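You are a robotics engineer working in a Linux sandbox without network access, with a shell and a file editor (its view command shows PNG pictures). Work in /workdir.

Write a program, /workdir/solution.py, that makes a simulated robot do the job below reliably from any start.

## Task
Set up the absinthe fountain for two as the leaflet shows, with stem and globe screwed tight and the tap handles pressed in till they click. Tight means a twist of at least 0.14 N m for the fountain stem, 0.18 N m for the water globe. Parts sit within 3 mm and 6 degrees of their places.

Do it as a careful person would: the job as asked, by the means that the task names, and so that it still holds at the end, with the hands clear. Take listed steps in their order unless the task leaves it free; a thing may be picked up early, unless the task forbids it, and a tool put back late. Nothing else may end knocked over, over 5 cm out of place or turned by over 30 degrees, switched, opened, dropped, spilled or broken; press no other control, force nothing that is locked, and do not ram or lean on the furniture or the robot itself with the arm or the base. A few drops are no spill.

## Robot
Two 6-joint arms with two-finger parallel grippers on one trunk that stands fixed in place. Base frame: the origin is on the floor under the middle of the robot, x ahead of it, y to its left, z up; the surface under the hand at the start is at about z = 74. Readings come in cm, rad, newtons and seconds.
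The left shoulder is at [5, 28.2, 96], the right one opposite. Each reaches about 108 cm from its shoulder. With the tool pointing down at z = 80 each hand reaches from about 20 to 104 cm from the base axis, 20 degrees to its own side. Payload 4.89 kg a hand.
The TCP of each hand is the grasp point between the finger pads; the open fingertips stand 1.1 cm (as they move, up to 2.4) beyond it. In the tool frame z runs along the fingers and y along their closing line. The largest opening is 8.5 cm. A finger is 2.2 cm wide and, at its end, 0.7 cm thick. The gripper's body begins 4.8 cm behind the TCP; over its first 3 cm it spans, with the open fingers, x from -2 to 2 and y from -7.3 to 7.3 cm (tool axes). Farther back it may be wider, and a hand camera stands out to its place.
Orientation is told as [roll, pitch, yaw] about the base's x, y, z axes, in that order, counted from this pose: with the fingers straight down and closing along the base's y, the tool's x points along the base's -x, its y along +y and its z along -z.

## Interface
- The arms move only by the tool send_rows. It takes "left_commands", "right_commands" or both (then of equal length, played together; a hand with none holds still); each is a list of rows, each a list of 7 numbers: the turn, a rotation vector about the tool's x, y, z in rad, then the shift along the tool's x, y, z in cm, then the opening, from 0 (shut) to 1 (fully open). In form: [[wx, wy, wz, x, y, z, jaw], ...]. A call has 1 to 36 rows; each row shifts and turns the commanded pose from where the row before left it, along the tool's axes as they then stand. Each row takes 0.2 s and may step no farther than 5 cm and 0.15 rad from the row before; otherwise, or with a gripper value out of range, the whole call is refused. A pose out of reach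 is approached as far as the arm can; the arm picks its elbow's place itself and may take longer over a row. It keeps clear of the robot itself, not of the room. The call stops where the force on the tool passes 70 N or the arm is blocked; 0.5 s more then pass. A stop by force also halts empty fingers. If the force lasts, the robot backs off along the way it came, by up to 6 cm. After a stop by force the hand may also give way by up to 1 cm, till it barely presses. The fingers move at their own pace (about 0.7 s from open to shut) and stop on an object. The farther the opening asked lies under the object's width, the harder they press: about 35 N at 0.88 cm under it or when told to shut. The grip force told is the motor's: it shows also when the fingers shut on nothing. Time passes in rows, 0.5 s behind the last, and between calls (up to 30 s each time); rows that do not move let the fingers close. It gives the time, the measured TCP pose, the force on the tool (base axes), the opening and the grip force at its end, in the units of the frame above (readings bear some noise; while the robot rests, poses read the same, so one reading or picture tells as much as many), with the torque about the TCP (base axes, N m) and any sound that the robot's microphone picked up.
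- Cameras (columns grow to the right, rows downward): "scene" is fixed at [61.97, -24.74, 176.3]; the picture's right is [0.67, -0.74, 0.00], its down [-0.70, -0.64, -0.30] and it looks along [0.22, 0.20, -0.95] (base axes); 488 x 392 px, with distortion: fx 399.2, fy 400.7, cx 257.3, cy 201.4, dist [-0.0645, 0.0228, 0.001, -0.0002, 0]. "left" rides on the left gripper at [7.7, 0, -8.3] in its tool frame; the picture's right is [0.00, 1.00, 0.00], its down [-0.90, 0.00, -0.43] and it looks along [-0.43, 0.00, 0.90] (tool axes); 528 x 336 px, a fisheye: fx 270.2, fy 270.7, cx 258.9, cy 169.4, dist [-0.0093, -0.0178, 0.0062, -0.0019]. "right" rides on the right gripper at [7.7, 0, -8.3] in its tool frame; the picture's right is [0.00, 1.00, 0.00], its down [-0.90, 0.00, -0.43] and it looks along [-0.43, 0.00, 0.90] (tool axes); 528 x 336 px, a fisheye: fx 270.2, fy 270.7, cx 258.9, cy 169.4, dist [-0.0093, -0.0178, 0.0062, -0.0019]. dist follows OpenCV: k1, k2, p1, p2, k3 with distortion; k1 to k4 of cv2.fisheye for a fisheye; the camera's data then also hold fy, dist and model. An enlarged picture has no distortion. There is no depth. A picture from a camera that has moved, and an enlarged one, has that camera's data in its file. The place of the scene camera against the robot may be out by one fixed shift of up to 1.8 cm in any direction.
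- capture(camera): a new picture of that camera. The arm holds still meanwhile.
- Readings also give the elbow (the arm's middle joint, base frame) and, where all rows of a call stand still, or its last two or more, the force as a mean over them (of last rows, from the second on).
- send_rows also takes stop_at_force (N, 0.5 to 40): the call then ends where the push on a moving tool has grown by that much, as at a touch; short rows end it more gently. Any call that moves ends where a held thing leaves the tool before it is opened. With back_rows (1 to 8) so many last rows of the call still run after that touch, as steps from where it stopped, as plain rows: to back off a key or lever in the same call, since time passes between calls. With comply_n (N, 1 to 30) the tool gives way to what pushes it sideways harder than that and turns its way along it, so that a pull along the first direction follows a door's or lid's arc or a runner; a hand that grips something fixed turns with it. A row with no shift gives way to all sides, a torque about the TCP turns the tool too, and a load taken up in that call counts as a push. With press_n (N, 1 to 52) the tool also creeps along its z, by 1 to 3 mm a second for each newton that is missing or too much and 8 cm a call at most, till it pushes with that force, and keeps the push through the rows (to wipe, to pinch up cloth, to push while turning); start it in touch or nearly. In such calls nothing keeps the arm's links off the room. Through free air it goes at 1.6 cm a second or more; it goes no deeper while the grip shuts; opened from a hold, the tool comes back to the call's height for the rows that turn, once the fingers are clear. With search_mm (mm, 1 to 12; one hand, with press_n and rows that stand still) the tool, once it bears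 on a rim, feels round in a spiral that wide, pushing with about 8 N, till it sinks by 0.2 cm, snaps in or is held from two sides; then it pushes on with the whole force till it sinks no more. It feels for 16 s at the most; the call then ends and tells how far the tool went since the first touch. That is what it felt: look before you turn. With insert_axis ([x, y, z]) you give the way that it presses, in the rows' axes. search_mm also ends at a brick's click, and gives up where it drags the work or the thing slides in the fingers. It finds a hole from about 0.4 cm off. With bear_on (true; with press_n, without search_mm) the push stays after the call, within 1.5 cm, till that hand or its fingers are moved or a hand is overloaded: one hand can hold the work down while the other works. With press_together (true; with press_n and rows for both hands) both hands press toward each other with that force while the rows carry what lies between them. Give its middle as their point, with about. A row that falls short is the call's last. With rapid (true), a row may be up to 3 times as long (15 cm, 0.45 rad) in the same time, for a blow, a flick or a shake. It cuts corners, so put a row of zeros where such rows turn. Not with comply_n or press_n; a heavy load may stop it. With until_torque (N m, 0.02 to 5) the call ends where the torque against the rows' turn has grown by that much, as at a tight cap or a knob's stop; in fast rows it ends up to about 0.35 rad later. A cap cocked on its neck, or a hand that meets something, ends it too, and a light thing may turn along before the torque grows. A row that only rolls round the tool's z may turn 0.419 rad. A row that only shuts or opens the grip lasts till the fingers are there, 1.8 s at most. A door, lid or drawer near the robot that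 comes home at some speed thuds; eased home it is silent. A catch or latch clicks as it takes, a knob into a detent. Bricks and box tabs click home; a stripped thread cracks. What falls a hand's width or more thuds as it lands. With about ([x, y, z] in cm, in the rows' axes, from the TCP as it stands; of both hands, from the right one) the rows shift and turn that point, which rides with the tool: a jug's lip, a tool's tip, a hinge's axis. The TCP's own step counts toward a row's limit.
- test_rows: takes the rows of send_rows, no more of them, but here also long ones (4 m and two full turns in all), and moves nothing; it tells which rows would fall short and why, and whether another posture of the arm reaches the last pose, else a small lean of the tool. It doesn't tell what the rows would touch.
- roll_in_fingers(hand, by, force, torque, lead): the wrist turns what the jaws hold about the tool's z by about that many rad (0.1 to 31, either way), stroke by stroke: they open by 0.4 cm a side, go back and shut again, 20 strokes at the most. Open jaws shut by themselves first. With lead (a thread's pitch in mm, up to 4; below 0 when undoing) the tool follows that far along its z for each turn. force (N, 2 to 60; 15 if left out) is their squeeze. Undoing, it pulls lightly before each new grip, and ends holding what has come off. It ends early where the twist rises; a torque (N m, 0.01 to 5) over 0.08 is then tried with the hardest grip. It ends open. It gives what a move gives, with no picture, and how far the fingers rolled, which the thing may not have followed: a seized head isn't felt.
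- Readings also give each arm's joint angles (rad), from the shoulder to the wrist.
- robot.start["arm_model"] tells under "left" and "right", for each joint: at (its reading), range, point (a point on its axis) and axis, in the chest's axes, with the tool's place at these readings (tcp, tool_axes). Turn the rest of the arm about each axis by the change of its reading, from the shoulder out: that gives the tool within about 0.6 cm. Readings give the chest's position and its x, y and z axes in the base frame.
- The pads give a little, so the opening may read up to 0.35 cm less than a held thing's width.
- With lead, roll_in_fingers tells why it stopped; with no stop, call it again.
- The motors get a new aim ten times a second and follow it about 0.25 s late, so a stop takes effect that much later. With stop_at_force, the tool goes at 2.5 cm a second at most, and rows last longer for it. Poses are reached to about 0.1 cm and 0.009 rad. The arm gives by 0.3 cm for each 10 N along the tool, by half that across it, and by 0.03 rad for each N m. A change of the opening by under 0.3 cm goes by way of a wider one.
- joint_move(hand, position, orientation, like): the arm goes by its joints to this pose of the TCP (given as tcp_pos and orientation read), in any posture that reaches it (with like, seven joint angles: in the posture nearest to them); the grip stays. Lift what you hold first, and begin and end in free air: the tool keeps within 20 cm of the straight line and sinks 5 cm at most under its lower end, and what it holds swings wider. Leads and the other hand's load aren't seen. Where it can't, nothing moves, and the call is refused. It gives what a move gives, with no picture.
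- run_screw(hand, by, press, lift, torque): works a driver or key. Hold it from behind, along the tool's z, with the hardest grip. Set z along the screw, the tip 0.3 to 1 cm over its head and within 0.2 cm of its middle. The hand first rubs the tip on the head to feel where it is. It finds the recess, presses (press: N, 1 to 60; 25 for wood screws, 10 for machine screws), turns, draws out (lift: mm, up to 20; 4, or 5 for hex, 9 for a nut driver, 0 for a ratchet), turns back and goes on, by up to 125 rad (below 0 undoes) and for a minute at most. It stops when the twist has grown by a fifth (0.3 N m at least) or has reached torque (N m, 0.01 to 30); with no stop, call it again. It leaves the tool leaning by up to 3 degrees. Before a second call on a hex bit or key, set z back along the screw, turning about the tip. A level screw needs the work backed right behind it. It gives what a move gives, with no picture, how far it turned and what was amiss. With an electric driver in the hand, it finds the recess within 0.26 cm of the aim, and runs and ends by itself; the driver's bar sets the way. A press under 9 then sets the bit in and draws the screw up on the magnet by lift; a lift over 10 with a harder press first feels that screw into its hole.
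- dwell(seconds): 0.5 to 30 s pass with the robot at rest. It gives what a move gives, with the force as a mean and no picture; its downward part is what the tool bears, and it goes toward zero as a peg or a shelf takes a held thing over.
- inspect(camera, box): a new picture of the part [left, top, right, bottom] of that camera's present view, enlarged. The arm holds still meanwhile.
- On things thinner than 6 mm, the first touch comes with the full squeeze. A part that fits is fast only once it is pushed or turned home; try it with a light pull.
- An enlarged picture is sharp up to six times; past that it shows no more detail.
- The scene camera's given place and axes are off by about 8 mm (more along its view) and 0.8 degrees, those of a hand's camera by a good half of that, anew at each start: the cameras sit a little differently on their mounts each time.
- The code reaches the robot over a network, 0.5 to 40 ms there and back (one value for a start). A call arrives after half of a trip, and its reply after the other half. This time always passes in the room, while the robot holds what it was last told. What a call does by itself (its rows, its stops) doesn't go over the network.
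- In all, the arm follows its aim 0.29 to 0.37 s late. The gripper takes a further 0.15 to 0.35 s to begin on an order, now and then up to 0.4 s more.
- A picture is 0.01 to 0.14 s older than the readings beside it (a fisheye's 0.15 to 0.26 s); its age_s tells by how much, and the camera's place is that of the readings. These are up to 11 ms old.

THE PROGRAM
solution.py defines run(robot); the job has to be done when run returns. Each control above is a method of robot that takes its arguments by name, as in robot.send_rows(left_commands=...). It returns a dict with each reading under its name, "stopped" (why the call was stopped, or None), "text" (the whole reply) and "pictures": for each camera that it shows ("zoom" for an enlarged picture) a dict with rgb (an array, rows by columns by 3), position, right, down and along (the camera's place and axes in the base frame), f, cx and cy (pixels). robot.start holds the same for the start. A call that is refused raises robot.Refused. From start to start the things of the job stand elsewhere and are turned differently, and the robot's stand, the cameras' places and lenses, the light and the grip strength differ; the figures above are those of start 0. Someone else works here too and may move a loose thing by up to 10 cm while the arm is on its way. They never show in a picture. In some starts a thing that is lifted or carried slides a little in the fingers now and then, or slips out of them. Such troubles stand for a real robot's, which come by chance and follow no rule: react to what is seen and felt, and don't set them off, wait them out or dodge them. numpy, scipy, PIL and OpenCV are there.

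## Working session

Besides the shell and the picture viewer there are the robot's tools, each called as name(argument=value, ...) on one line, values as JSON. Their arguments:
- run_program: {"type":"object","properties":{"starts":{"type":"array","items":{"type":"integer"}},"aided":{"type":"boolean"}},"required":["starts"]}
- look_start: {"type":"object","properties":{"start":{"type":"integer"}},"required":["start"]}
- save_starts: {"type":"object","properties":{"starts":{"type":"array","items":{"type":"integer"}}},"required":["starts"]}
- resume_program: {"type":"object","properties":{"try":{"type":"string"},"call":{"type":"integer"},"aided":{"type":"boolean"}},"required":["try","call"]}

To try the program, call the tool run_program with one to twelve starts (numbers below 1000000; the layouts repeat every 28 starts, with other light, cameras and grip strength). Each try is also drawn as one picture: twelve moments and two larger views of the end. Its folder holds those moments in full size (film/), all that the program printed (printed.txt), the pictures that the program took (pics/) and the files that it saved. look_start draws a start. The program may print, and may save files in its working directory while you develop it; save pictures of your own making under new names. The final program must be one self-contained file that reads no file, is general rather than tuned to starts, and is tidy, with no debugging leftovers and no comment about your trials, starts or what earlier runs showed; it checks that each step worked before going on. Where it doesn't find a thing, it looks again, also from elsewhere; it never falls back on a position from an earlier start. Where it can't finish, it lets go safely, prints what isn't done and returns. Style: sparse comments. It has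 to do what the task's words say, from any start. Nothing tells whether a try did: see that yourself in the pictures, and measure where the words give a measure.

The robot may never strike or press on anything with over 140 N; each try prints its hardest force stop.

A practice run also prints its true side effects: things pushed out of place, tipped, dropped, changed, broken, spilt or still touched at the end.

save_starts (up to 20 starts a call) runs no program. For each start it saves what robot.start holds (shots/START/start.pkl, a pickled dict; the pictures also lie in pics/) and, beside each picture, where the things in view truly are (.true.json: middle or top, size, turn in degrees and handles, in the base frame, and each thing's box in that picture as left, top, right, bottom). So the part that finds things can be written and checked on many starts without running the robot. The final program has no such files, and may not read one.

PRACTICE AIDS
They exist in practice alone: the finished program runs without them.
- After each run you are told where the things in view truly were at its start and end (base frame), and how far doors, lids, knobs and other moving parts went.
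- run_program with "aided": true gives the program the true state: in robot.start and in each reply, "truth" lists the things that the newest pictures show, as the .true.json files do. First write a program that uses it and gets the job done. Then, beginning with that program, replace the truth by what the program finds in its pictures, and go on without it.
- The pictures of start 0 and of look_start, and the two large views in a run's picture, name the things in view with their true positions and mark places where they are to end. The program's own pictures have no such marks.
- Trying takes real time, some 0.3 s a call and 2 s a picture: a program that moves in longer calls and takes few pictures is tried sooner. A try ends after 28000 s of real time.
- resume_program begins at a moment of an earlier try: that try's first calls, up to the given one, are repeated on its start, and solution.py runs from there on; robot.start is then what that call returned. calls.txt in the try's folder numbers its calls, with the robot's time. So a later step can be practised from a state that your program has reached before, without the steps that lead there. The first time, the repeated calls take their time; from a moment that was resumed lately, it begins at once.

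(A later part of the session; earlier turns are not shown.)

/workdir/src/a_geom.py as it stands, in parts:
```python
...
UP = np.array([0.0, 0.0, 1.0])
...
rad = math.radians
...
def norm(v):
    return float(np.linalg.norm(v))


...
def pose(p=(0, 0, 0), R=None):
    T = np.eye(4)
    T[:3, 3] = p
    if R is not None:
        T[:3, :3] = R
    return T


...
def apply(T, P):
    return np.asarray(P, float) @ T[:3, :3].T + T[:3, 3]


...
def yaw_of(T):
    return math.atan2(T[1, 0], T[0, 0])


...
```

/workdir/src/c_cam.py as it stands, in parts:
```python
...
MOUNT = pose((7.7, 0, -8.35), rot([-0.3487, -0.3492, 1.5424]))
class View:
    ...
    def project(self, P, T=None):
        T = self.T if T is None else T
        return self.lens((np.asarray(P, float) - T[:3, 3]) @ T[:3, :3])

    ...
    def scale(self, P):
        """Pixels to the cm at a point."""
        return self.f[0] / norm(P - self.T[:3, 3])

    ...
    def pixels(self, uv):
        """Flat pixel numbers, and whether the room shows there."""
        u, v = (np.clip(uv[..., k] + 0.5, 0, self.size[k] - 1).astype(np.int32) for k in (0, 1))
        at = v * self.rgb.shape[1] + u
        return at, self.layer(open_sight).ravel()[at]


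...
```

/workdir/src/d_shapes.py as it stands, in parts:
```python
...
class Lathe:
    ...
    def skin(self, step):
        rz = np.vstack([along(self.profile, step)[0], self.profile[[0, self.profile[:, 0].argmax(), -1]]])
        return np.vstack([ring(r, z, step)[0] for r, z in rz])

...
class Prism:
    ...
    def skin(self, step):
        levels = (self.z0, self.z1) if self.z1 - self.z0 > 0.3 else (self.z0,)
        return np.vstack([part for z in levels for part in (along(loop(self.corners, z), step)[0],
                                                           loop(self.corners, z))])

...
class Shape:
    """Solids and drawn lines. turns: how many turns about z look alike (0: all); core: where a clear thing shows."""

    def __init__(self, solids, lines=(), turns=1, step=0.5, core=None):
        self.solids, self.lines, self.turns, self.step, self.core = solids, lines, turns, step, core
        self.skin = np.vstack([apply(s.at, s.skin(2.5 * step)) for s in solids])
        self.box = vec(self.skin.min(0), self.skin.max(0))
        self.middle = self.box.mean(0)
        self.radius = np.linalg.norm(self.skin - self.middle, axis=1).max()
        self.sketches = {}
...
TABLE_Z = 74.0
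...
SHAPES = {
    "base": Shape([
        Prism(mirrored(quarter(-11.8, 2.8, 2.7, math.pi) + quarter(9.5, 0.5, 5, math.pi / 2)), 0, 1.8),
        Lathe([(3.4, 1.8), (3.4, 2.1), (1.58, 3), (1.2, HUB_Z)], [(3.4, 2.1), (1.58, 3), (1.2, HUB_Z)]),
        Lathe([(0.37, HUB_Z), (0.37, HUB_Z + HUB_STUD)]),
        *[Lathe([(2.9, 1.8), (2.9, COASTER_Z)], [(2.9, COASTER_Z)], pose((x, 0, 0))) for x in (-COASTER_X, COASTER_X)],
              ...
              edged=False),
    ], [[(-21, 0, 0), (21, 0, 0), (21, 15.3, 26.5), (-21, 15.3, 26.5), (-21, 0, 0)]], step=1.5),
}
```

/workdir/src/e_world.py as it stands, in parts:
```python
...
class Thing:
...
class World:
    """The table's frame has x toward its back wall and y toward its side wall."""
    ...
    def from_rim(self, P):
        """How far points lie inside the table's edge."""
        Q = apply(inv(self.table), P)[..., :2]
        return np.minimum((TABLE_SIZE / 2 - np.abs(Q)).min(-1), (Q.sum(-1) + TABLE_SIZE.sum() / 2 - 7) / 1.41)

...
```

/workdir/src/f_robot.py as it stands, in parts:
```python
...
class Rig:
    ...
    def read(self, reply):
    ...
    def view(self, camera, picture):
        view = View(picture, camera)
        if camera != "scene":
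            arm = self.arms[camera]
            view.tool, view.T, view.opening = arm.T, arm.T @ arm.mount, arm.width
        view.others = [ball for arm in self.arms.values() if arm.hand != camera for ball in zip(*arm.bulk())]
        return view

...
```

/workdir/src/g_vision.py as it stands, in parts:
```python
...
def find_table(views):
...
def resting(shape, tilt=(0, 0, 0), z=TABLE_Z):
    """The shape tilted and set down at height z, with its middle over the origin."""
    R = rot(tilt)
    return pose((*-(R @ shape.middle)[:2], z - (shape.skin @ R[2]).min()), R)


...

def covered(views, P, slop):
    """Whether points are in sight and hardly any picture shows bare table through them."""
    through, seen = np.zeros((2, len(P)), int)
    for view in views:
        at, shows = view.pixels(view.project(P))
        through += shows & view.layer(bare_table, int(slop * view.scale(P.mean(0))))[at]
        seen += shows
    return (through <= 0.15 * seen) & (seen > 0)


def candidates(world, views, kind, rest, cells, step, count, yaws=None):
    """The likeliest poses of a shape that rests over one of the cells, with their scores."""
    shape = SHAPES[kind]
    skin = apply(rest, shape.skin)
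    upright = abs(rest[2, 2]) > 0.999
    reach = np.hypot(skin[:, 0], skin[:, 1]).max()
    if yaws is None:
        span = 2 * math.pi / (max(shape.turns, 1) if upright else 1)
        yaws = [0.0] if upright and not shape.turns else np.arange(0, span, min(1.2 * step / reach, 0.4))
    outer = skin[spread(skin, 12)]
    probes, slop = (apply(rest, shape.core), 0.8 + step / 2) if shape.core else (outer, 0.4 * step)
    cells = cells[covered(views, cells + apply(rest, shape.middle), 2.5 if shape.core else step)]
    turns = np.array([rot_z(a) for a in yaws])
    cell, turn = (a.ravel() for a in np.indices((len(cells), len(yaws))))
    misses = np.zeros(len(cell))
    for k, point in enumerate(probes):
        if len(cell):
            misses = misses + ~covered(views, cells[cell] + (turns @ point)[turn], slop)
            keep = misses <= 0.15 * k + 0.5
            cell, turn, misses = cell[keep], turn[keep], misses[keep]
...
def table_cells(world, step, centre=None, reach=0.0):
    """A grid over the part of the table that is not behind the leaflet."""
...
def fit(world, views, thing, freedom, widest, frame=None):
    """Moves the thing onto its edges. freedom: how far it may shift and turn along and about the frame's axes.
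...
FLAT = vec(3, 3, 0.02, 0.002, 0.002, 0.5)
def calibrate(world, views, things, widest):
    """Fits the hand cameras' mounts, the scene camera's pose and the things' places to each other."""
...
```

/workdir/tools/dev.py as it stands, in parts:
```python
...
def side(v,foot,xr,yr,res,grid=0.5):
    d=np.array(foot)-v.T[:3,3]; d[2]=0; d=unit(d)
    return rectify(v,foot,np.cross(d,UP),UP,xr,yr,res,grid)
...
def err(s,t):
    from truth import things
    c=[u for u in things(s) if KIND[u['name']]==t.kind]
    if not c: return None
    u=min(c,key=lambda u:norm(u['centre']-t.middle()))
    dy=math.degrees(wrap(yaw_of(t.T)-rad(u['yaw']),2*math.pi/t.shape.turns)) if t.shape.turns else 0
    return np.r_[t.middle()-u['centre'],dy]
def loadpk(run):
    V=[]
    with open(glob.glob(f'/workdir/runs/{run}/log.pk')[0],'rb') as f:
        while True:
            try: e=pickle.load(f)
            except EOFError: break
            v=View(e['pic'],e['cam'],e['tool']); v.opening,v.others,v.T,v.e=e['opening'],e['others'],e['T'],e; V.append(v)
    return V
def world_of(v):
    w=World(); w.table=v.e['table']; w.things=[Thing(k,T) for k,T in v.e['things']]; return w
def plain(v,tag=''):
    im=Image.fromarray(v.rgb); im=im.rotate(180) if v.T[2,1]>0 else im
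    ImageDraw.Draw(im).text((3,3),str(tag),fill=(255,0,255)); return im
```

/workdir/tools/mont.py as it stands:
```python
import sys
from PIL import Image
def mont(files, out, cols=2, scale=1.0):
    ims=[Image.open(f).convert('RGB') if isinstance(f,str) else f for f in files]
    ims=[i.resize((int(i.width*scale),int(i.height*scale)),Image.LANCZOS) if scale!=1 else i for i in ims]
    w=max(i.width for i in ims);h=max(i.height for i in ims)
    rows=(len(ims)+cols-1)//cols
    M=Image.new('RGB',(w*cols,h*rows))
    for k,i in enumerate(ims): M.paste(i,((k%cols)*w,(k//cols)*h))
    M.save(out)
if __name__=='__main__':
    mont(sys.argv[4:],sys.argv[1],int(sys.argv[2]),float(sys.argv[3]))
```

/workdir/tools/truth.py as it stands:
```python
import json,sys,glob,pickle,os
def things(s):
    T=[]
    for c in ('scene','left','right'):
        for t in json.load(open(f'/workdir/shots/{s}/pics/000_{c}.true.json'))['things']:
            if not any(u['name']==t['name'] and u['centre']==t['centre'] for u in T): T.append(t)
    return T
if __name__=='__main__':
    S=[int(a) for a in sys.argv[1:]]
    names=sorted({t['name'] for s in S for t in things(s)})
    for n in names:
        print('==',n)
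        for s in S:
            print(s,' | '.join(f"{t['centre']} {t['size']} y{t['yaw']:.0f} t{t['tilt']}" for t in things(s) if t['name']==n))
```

View /workdir/view/a.png

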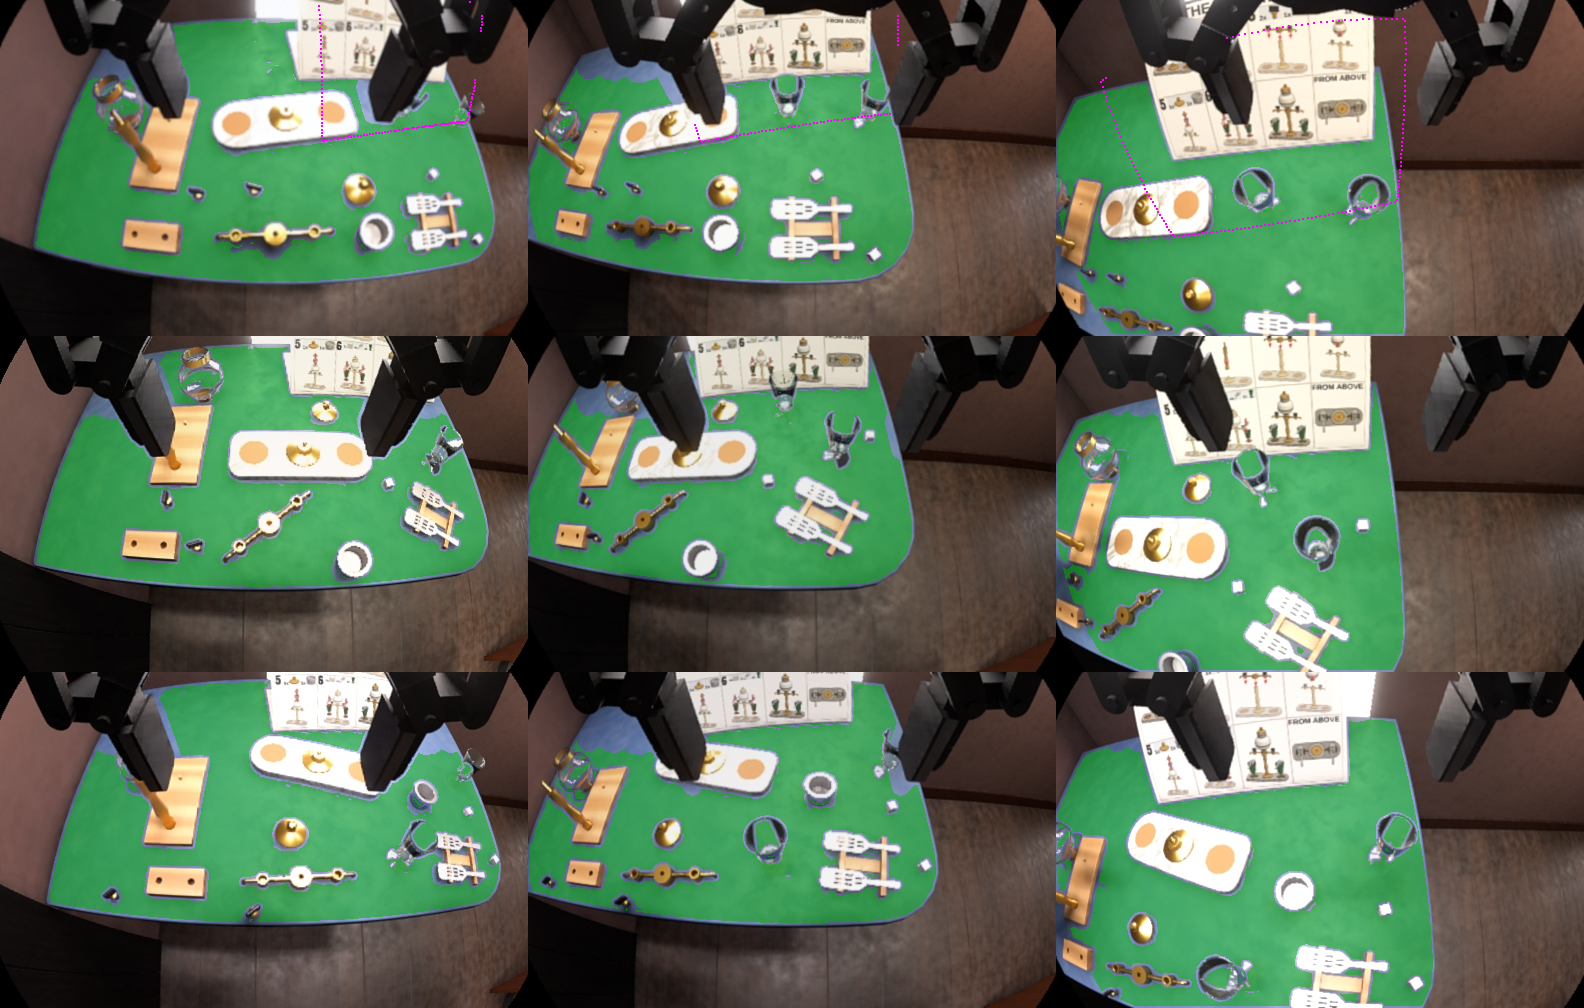

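```bash
cd /workdir && python3 - <<'E'
s=open('src/g_vision.py').read()
s=s.replace('''def covered(views, P, slop):
    """Whether points are in sight and hardly any picture shows bare table through them."""''','''def covered(views, P, slop, sightings=0):
    """Whether hardly any picture shows bare table through the points."""''')
s=s.replace("int(slop * view.scale(P.mean(0))))[at]","1 + int(slop * view.scale(P.mean(0))))[at]")
s=s.replace("(through <= 0.15 * seen) & (seen > 0)","(through <= 0.15 * seen) & (seen >= sightings)")
s=s.replace("cells = cells[covered(views, cells + apply(rest, shape.middle), 2.5 if shape.core else step)]",
"cells = cells[covered(views, cells + apply(rest, shape.middle), 2.5 if shape.core else step, 1)]")
open('src/g_vision.py','w').write(s)
s=open('src/d_shapes.py').read()
s=s.replace("(-21, 0, 0)]], step=1.5),","(-21, 0, 0)]], step=1.5,\n        core=[(x, 0.577 * z, z) for z in (1, 9) for x in (-20, 20, 0, -10, 10)]),")
s=s.replace("core: where a clear thing shows","core: where it plainly shows")
open('src/d_shapes.py','w').write(s)
E
cat > /tmp/ev1.py <<'E'
exec(open('/workdir/tools/dev.py').read())
for s in map(int,sys.argv[1:]):
  V=loadpk(f'0[01][09]_start{s}' if s!=8 else '010_start8'); w=World(); t=time.process_time()
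  for v in V:
    if v.tool is not None: v.T=v.tool@MOUNT
  w.table=find_table(V[:7]); H=V[:6]; line=f'{s}:'
  for kind,step,yaws in (('leaflet',2,yaw_of(w.table)+np.radians(np.arange(-125,-54,5))),('base',1.2,None)):
    C=candidates(w,H,kind,resting(SHAPES[kind]),table_cells(w,step),step,3,yaws); out=[]
    for sc,T in C:
        th=Thing(kind,T); out.append((fit(w,H,th,FLAT,1.0),sc,th))
    out.sort(key=lambda o:-o[0]-o[1]); w.things.append(out[0][2])
    line+=f' {kind} '+' '.join(f'{q:.2f}/{sc:.2f}' for q,sc,_ in out)+f' {err(s,out[0][2])} {time.process_time()-t:.1f}s'
  print(line,flush=True)
  if s==1: continue
  calibrate(w,H,w.things[1:],0.8)
  if len(V)>20:
    calibrate(w,H+V[7:23],w.things[1:],0.6); H=H+[V[k] for k in (7,13,15,21)]
  for kind,n,step,rests in (('board',1,1,[(0,74)]),('drying block',1,.7,[(0,74)]),('basket',1,.5,[(0,74)]),('lid',1,.5,[(0,74)]),('stem',1,.5,[(0,75.2)]),('glass',2,.5,[(0,74)]),('spoon',2,.6,[(0,75.2)]),('spoon rest',1,.7,[(0,74)]),('bar',1,.5,[(0,74)]),('globe',1,1,[(0,74),(0,75.2),(54,74),(71,74)]),('sugar',2,.4,[(0,74)]),('handle',2,.4,[(0,74)])):
    t=time.process_time()
    C=sorted([c for a,z in rests for c in candidates(w,H,kind,resting(SHAPES[kind],(0,rad(a),0),z),table_cells(w,step),step,n+1)],key=lambda c:-c[0])[:n+1]
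    t1=time.process_time()-t; t=time.process_time(); out=[]
    for sc,T in C:
        th=Thing(kind,T); q=fit(w,H,th,FLAT,0.3); out.append((q,sc,th))
    out.sort(key=lambda o:-o[0]-o[1])
    w.things+=[o[2] for o in out[:n]]
    print('  ',kind[:7],f'{t1:.1f}+{time.process_time()-t:.1f}s',' | '.join(f"{q:.2f}/{sc:.2f} e{norm(err(s,th)[:3]) if err(s,th) is not None else -1:.2f}" for q,sc,th in out),flush=True)
E
export OMP_NUM_THREADS=1; (timeout 400 python3 /tmp/ev1.py 0 1 2 3 4 6 > /tmp/o2 2>&1 &  timeout 400 python3 /tmp/ev1.py 8 10 11 14 17 > /tmp/o1 2>&1; wait); cat /tmp/o2 /tmp/o1 | cut -c1-170
```

```text
0: leaflet 0.43/0.71 0.21/0.34 0.17/0.38 None 1.2s base 0.44/0.69 0.39/0.55 0.18/0.40 [ 0.417 -0.193 -0.017  0.117] 2.9s
   board 1.2+0.4s 0.65/0.88 e-1.00 | 0.65/0.88 e-1.00
   drying  1.6+0.3s 0.63/0.73 e0.06 | 0.32/0.54 e8.99
   basket 0.7+0.3s 0.55/0.63 e0.11 | 0.18/0.19 e36.05
   lid 0.4+0.4s 0.56/0.64 e0.03 | 0.18/0.29 e23.68
   stem 0.6+0.3s 0.53/0.60 e0.14 | 0.28/0.26 e58.28
   glass 1.3+0.4s 0.26/0.43 e0.16 | 0.37/0.26 e0.11 | 0.20/0.21 e15.35
   spoon 4.2+0.2s 0.38/0.56 e96.48 | 0.37/0.52 e98.33 | 0.34/0.52 e98.76
   spoon r 1.0+0.5s 0.34/0.47 e0.09 | 0.18/0.30 e53.54
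   bar 4.3+0.6s 0.51/0.56 e0.08 | 0.19/0.27 e44.16
   globe 12.0+0.4s 0.35/0.58 e0.25 | 0.24/0.52 e0.54
   sugar 1.9+0.3s 0.42/0.45 e0.05 | 0.30/0.29 e21.33 | 0.25/0.26 e28.09
   handle 4.0+0.4s 0.44/0.46 e0.04 | 0.40/0.41 e0.17 | 0.25/0.27 e35.78
1: leaflet 0.44/0.67 0.26/0.40 0.23/0.41 None 1.1s base 0.50/0.74 0.43/0.71 0.23/0.37 [-0.42  -0.727 -0.018 -0.508] 2.5s
2: leaflet 0.45/0.72 0.27/0.40 0.23/0.34 None 1.1s base 0.61/0.69 0.54/0.64 0.25/0.46 [0.071 0.128 0.022 0.343] 2.2s
   board 0.7+0.3s 0.63/0.75 e-1.00 | 0.63/0.72 e-1.00
   drying  1.0+0.1s 0.67/0.71 e0.36 | 0.38/0.38 e15.05
   basket 0.2+0.1s 0.60/0.50 e0.39 | 0.21/0.24 e47.90
   lid 0.2+0.2s 0.51/0.56 e0.20 | 0.24/0.23 e35.67
   stem 0.3+0.1s 0.55/0.53 e0.37 | 0.27/0.23 e46.98
   glass 0.7+0.2s 0.36/0.36 e0.40 | 0.44/0.28 e0.32 | 0.21/0.20 e43.58
   spoon 2.9+0.2s 0.42/0.49 e86.21 | 0.41/0.49 e86.02 | 0.35/0.51 e37.10
   spoon r 0.5+0.2s 0.37/0.38 e0.39 | 0.25/0.23 e90.49
   bar 2.2+0.4s 0.52/0.49 e0.41 | 0.17/0.26 e53.73
   globe 9.0+0.2s 0.35/0.59 e0.18 | 0.27/0.49 e1.55
   sugar 1.6+0.1s 0.37/0.36 e0.36 | 0.32/0.37 e73.81 | 0.00/0.34 e74.22
   handle 3.1+0.3s 0.47/0.36 e0.39 | 0.41/0.32 e0.43 | 0.17/0.30 e57.00
3: leaflet 0.55/0.70 0.19/0.38 0.17/0.39 None 1.3s base 0.57/0.83 0.50/0.78 0.26/0.42 [ 0.094  0.16  -0.037 -0.066] 2.6s
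   board 1.0+0.4s 0.57/0.82 e-1.00 | 0.57/0.80 e-1.00
   drying  1.6+0.3s 0.65/0.74 e0.08 | 0.36/0.52 e19.63
   basket 0.5+0.3s 0.55/0.54 e0.09 | 0.18/0.20 e41.55
   lid 0.3+0.4s 0.56/0.63 e0.06 | 0.22/0.29 e15.03
   stem 0.5+0.2s 0.54/0.56 e0.09 | 0.20/0.18 e55.70
   glass 0.9+0.4s 0.40/0.50 e0.18 | 0.33/0.45 e0.14 | 0.15/0.23 e47.31
   spoon 4.1+0.3s 0.37/0.53 e93.82 | 0.34/0.51 e95.72 | 0.33/0.50 e90.47
   spoon r 0.6+0.4s 0.37/0.46 e0.23 | 0.24/0.31 e6.92
   bar 2.8+0.6s 0.54/0.47 e0.17 | 0.20/0.26 e49.64
   globe 11.0+0.4s 0.30/0.59 e0.49 | 0.26/0.52 e1.22
   sugar 1.9+0.3s 0.46/0.52 e0.08 | 0.33/0.41 e0.05 | 0.32/0.30 e73.50
   handle 3.8+0.4s 0.42/0.38 e0.13 | 0.45/0.33 e0.17 | 0.27/0.27 e18.01
4: leaflet 0.64/0.79 0.50/0.49 0.40/0.55 [ 0.335 -0.314 -0.052 -0.161] 1.1s base 0.60/0.61 0.52/0.64 0.22/0.48 [ 0.036  0.081 -0.038 -0.057] 2.4s
   board 1.0+0.4s 0.60/0.82 e-1.00 | 0.60/0.81 e-1.00
   drying  1.5+0.3s 0.66/0.80 e-1.00 | 0.31/0.46 e-1.00
   basket 0.5+0.2s 0.59/0.66 e0.10 | 0.37/0.25 e64.51
   lid 0.3+0.4s 0.60/0.67 e0.06 | 0.17/0.24 e26.81
   stem 0.4+0.2s 0.57/0.65 e0.07 | 0.10/0.17 e39.06
   glass 0.9+0.4s 0.40/0.57 e0.20 | 0.32/0.44 e0.09 | 0.25/0.31 e48.56
   spoon 6.8+0.4s 0.39/0.65 e85.61 | 0.38/0.63 e82.62 | 0.36/0.63 e85.10
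   spoon r 0.9+0.4s 0.40/0.45 e0.04 | 0.21/0.39 e62.71
   bar 4.7+0.6s 0.53/0.47 e0.06 | 0.17/0.24 e48.86
   globe 14.3+0.4s 0.36/0.63 e0.40 | 0.27/0.50 e1.41
   sugar 2.6+0.5s 0.43/0.50 e0.08 | 0.48/0.42 e0.06 | 0.33/0.34 e37.35
   handle 5.2+0.6s 0.47/0.43 e0.10 | 0.45/0.43 e0.12 | 0.24/0.28 e37.57
6: leaflet 0.45/0.73 0.30/0.45 0.29/0.44 None 1.3s base 0.55/0.79 0.49/0.75 0.24/0.39 [0.232 0.027 0.031 0.275] 2.5s
   board 0.5+0.3s 0.61/0.72 e-1.00 | 0.62/0.71 e-1.00
   drying  1.3+0.2s 0.68/0.71 e0.33 | 0.35/0.40 e12.24
   basket 0.3+0.2s 0.58/0.64 e0.24 | 0.19/0.21 e59.87
   lid 0.1+0.2s 0.56/0.51 e0.25 | 0.18/0.22 e34.28
   stem 0.3+0.1s 0.50/0.47 e0.23 | 0.19/0.21 e55.40
   glass 0.7+0.3s 0.35/0.38 e0.41 | 0.44/0.28 e0.30 | 0.23/0.26 e57.50
   spoon 3.5+0.4s 0.37/0.50 e34.68 | 0.37/0.49 e38.84 | 0.33/0.50 e45.10
   spoon r 0.4+0.3s 0.36/0.42 e0.40 | 0.16/0.21 e68.64
   bar 3.0+0.4s 0.54/0.51 e0.38 | 0.16/0.22 e41.07
   globe 9.2+0.3s 0.30/0.54 e0.36 | 0.29/0.46 e1.65
   sugar 1.5+0.2s 0.37/0.37 e0.36 | 0.38/0.31 e0.33 | 0.28/0.27 e9.30
   handle 3.2+0.3s 0.45/0.37 e0.29 | 0.44/0.35 e0.34 | 0.23/0.28 e86.84
8: leaflet 0.51/0.73 0.45/0.46 0.12/0.36 [-0.104 -0.187  0.006  1.304] 1.3s base 0.67/0.80 0.59/0.81 0.29/0.42 [-0.13   0.191  0.034 -0.076] 2.8s
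   board 1.1+0.4s 0.59/0.84 e-1.00 | 0.59/0.80 e-1.00
   drying  1.6+0.2s 0.62/0.80 e-1.00 | 0.33/0.49 e-1.00
   basket 0.6+0.3s 0.49/0.57 e0.09 | 0.20/0.21 e20.44
   lid 0.4+0.3s 0.58/0.64 e0.07 | 0.17/0.30 e38.53
   stem 0.4+0.2s 0.51/0.60 e0.08 | 0.17/0.20 e51.37
   glass 1.2+0.4s 0.36/0.43 e0.15 | 0.37/0.34 e0.18 | 0.18/0.25 e58.25
   spoon 4.8+0.3s 0.58/0.63 e0.08 | 0.43/0.57 e85.13 | 0.40/0.55 e85.37
   spoon r 1.0+0.5s 0.39/0.46 e0.10 | 0.18/0.36 e58.25
   bar 3.9+0.5s 0.51/0.63 e0.08 | 0.20/0.27 e50.58
   globe 10.5+0.4s 0.35/0.56 e0.07 | 0.28/0.49 e1.52
   sugar 2.0+0.2s 0.53/0.56 e0.04 | 0.40/0.46 e0.05 | 0.27/0.35 e12.09
   handle 3.8+0.4s 0.50/0.40 e0.04 | 0.41/0.38 e0.09 | 0.29/0.30 e36.96
10: leaflet 0.47/0.73 0.16/0.40 0.15/0.31 None 1.1s base 0.61/0.68 0.53/0.64 0.19/0.39 [-0.015 -0.065  0.021 -0.147] 2.6s
   board 0.8+0.6s 0.62/0.90 e-1.00 | 0.62/0.88 e-1.00
   drying  1.3+0.3s 0.64/0.71 e0.14 | 0.35/0.49 e12.72
   basket 0.6+0.3s 0.60/0.63 e0.09 | 0.17/0.18 e18.98
   lid 0.3+0.4s 0.56/0.66 e0.14 | 0.25/0.29 e38.58
   stem 0.5+0.2s 0.45/0.59 e0.12 | 0.46/0.21 e0.12
   glass 1.0+0.4s 0.40/0.42 e0.12 | 0.33/0.41 e0.15 | 0.21/0.23 e44.95
   spoon 3.2+0.3s 0.48/0.49 e0.14 | 0.35/0.48 e91.86 | 0.31/0.48 e91.71
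   spoon r 0.6+0.4s 0.38/0.51 e0.20 | 0.14/0.26 e42.42
   bar 2.4+0.6s 0.53/0.53 e0.13 | 0.20/0.24 e42.56
   globe 12.5+0.3s 0.34/0.53 e0.08 | 0.18/0.40 e0.32
   sugar 1.7+0.3s 0.45/0.48 e0.14 | 0.34/0.29 e0.09 | 0.25/0.30 e15.70
   handle 3.6+0.5s 0.45/0.47 e0.07 | 0.43/0.42 e0.06 | 0.28/0.28 e26.78
11: leaflet 0.50/0.65 0.29/0.40 0.23/0.37 None 1.6s base 0.47/0.70 0.42/0.64 0.17/0.36 [ 0.127 -0.243 -0.006 -0.163] 3.1s
   board 1.1+0.4s 0.52/0.78 e-1.00 | 0.51/0.74 e-1.00
   drying  1.7+0.2s 0.61/0.74 e0.04 | 0.28/0.45 e15.08
   basket 0.8+0.3s 0.58/0.49 e0.08 | 0.19/0.18 e16.54
   lid 0.4+0.3s 0.59/0.65 e0.07 | 0.25/0.28 e11.95
   stem 0.5+0.3s 0.53/0.56 e0.18 | 0.29/0.25 e1.20
   glass 1.0+0.3s 0.44/0.52 e0.10 | 0.38/0.54 e0.02 | 0.18/0.25 e46.81
   spoon 5.1+0.3s 0.55/0.58 e0.13 | 0.39/0.61 e91.18 | 0.36/0.58 e88.49
   spoon r 0.6+0.5s 0.43/0.52 e0.09 | 0.30/0.39 e5.88
   bar 4.5+0.6s 0.56/0.66 e0.13 | 0.18/0.29 e65.19
   globe 13.6+0.4s 0.34/0.64 e0.57 | 0.25/0.52 e2.00
   sugar 2.3+0.3s 0.48/0.43 e0.05 | 0.38/0.36 e0.06 | 0.24/0.35 e16.52
   handle 5.3+0.5s 0.47/0.42 e0.08 | 0.43/0.40 e0.11 | 0.30/0.33 e39.94
14: leaflet 0.50/0.72 0.18/0.35 0.13/0.39 [-0.342  0.052 -0.024  1.094] 1.3s base 0.52/0.72 0.48/0.72 0.23/0.39 [-0.533 -0.228  0.043  0.985] 2.7s
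   board 0.9+0.4s 0.59/0.79 e-1.00 | 0.59/0.75 e-1.00
   drying  1.4+0.4s 0.62/0.79 e-1.00 | 0.28/0.51 e-1.00
   basket 0.6+0.3s 0.54/0.52 e0.10 | 0.17/0.17 e16.76
   lid 0.4+0.4s 0.57/0.70 e0.05 | 0.24/0.28 e29.50
   stem 0.4+0.3s 0.55/0.56 e0.10 | 0.19/0.25 e48.01
   glass 1.0+0.4s 0.41/0.48 e0.04 | 0.38/0.43 e0.10 | 0.18/0.25 e49.11
   spoon 4.6+0.3s 0.55/0.57 e0.09 | 0.33/0.57 e90.72 | 0.31/0.54 e87.20
   spoon r 0.6+0.5s 0.42/0.51 e0.11 | 0.22/0.36 e5.62
   bar 3.1+0.8s 0.57/0.62 e0.02 | 0.16/0.22 e35.98
   globe 12.0+0.4s 0.32/0.62 e0.56 | 0.26/0.56 e1.51
   sugar 2.0+0.4s 0.48/0.53 e0.06 | 0.48/0.47 e0.04 | 0.30/0.32 e14.32
   handle 4.3+0.4s 0.40/0.32 e0.12 | 0.35/0.30 e0.44 | 0.28/0.25 e38.12
17: leaflet 0.48/0.67 0.27/0.48 0.17/0.40 None 1.2s base 0.55/0.77 0.47/0.69 0.21/0.42 [ 0.049 -0.212  0.029 -0.55 ] 2.4s
   board 1.2+0.6s 0.62/0.85 e0.10 | 0.62/0.80 e0.11
   drying  1.5+0.3s 0.66/0.78 e0.10 | 0.36/0.52 e11.86
   basket 0.4+0.3s 0.55/0.54 e0.08 | 0.16/0.20 e51.22
   lid 0.2+0.3s 0.57/0.63 e0.09 | 0.20/0.28 e13.08
   stem 0.4+0.2s 0.56/0.51 e0.15 | 0.31/0.25 e52.09
   glass 1.2+0.5s 0.42/0.41 e0.02 | 0.30/0.24 e0.18 | 0.15/0.20 e27.25
   spoon 3.7+0.3s 0.50/0.51 e0.15 | 0.39/0.52 e87.23 | 0.37/0.51 e87.50
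   spoon r 0.5+0.4s 0.37/0.47 e-1.00 | 0.25/0.17 e-1.00
   bar 3.0+0.7s 0.56/0.60 e0.08 | 0.19/0.25 e53.70
   globe 13.1+0.5s 0.36/0.53 e0.23 | 0.16/0.38 e1.56
   sugar 2.1+0.5s 0.43/0.50 e0.07 | 0.42/0.48 e0.02 | 0.30/0.30 e22.33
   handle 3.7+0.5s 0.44/0.37 e0.21 | 0.42/0.37 e0.18 | 0.25/0.27 e62.91
```

```bash
cd /workdir && python3 - <<'E'
s=open('src/g_vision.py').read()
s=s.replace("def covered(views, P, slop, sightings=0):","def covered(views, P, slop):")
s=s.replace("(through <= 0.15 * seen) & (seen >= sightings)","through <= 0.15 * seen")
s=s.replace('''def candidates(''','''def against_table(world, views, P):
    """Whether some picture shows the points with the table behind them."""
    seen = np.zeros(len(P), bool)
    for view in views:
        eye = view.T[:3, 3]
        behind = eye + (P - eye) * (eye[2] - TABLE_Z) / np.maximum(eye[2] - P[:, 2:], 0.1)
        seen |= view.pixels(view.project(P))[1] & (world.from_rim(behind) > 1.5)
    return seen


def candidates(''')
s=s.replace('''    cells = cells[covered(views, cells + apply(rest, shape.middle), 2.5 if shape.core else step, 1)]
''','''    anchors = cells + UP * min(apply(rest, shape.middle)[2], skin[:, 2].min() + 2.5)
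    cells = cells[covered(views, anchors, 1.5 if shape.core else step) & against_table(world, views, anchors)]
''')
open('src/g_vision.py','w').write(s)
E
cat > /tmp/t2.py <<'E'
exec(open('/workdir/tools/dev.py').read())
from truth import things
ims=[]
for s in (1,3,8,11,14,17):
  V=loadpk(f'010_start{s}'); w=world_of(V[-1])
  u=[u for u in things(s) if u['name']=='water globe'][0]
  if s in(1,17):
    ims+=[plain(v) for v in V[24:26]] if s==17 else []; continue
  g=Thing('globe',pose((*u['centre'][:2],round(u['centre'][2]-6.72,1))))
  v=min(V[24:26],key=lambda v:-v.T[2,2]); print(s,u,v.T[2,2])
  ims.append(side(v,g.T[:3,3],(-6,6),(-1,15),0.0225,1))
mont(ims,'/workdir/view/a.png',3)
E
timeout 100 python3 /tmp/t2.py
```

```text
3 {'name': 'water globe', 'centre': [94.8, 18.7, 81.9], 'size': [10.2, 10.0, 13.5], 'yaw': -77.0, 'tilt': 0, 'foot_top_z': [75.2, 88.7], 'box': [130, 188, 170, 226]} -0.5680401651567926
8 {'name': 'water globe', 'centre': [106.4, -7.7, 80.7], 'size': [10.2, 10.0, 13.5], 'yaw': 35.0, 'tilt': 0, 'foot_top_z': [74.0, 87.5], 'box': [198, 57, 235, 109]} -0.707465555527543
11 {'name': 'water globe', 'centre': [106.3, 19.8, 81.9], 'size': [10.2, 10.0, 13.5], 'yaw': -142.0, 'tilt': 0, 'foot_top_z': [75.2, 88.7], 'box': [78, 193, 124, 238]} -0.5582230035323091
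14 {'name': 'water globe', 'centre': [99.0, -23.7, 81.9], 'size': [10.2, 10.0, 13.5], 'yaw': -165.0, 'tilt': 0, 'foot_top_z': [75.2, 88.7], 'box': [133, 69, 175, 116]} -0.5691263778516953
```

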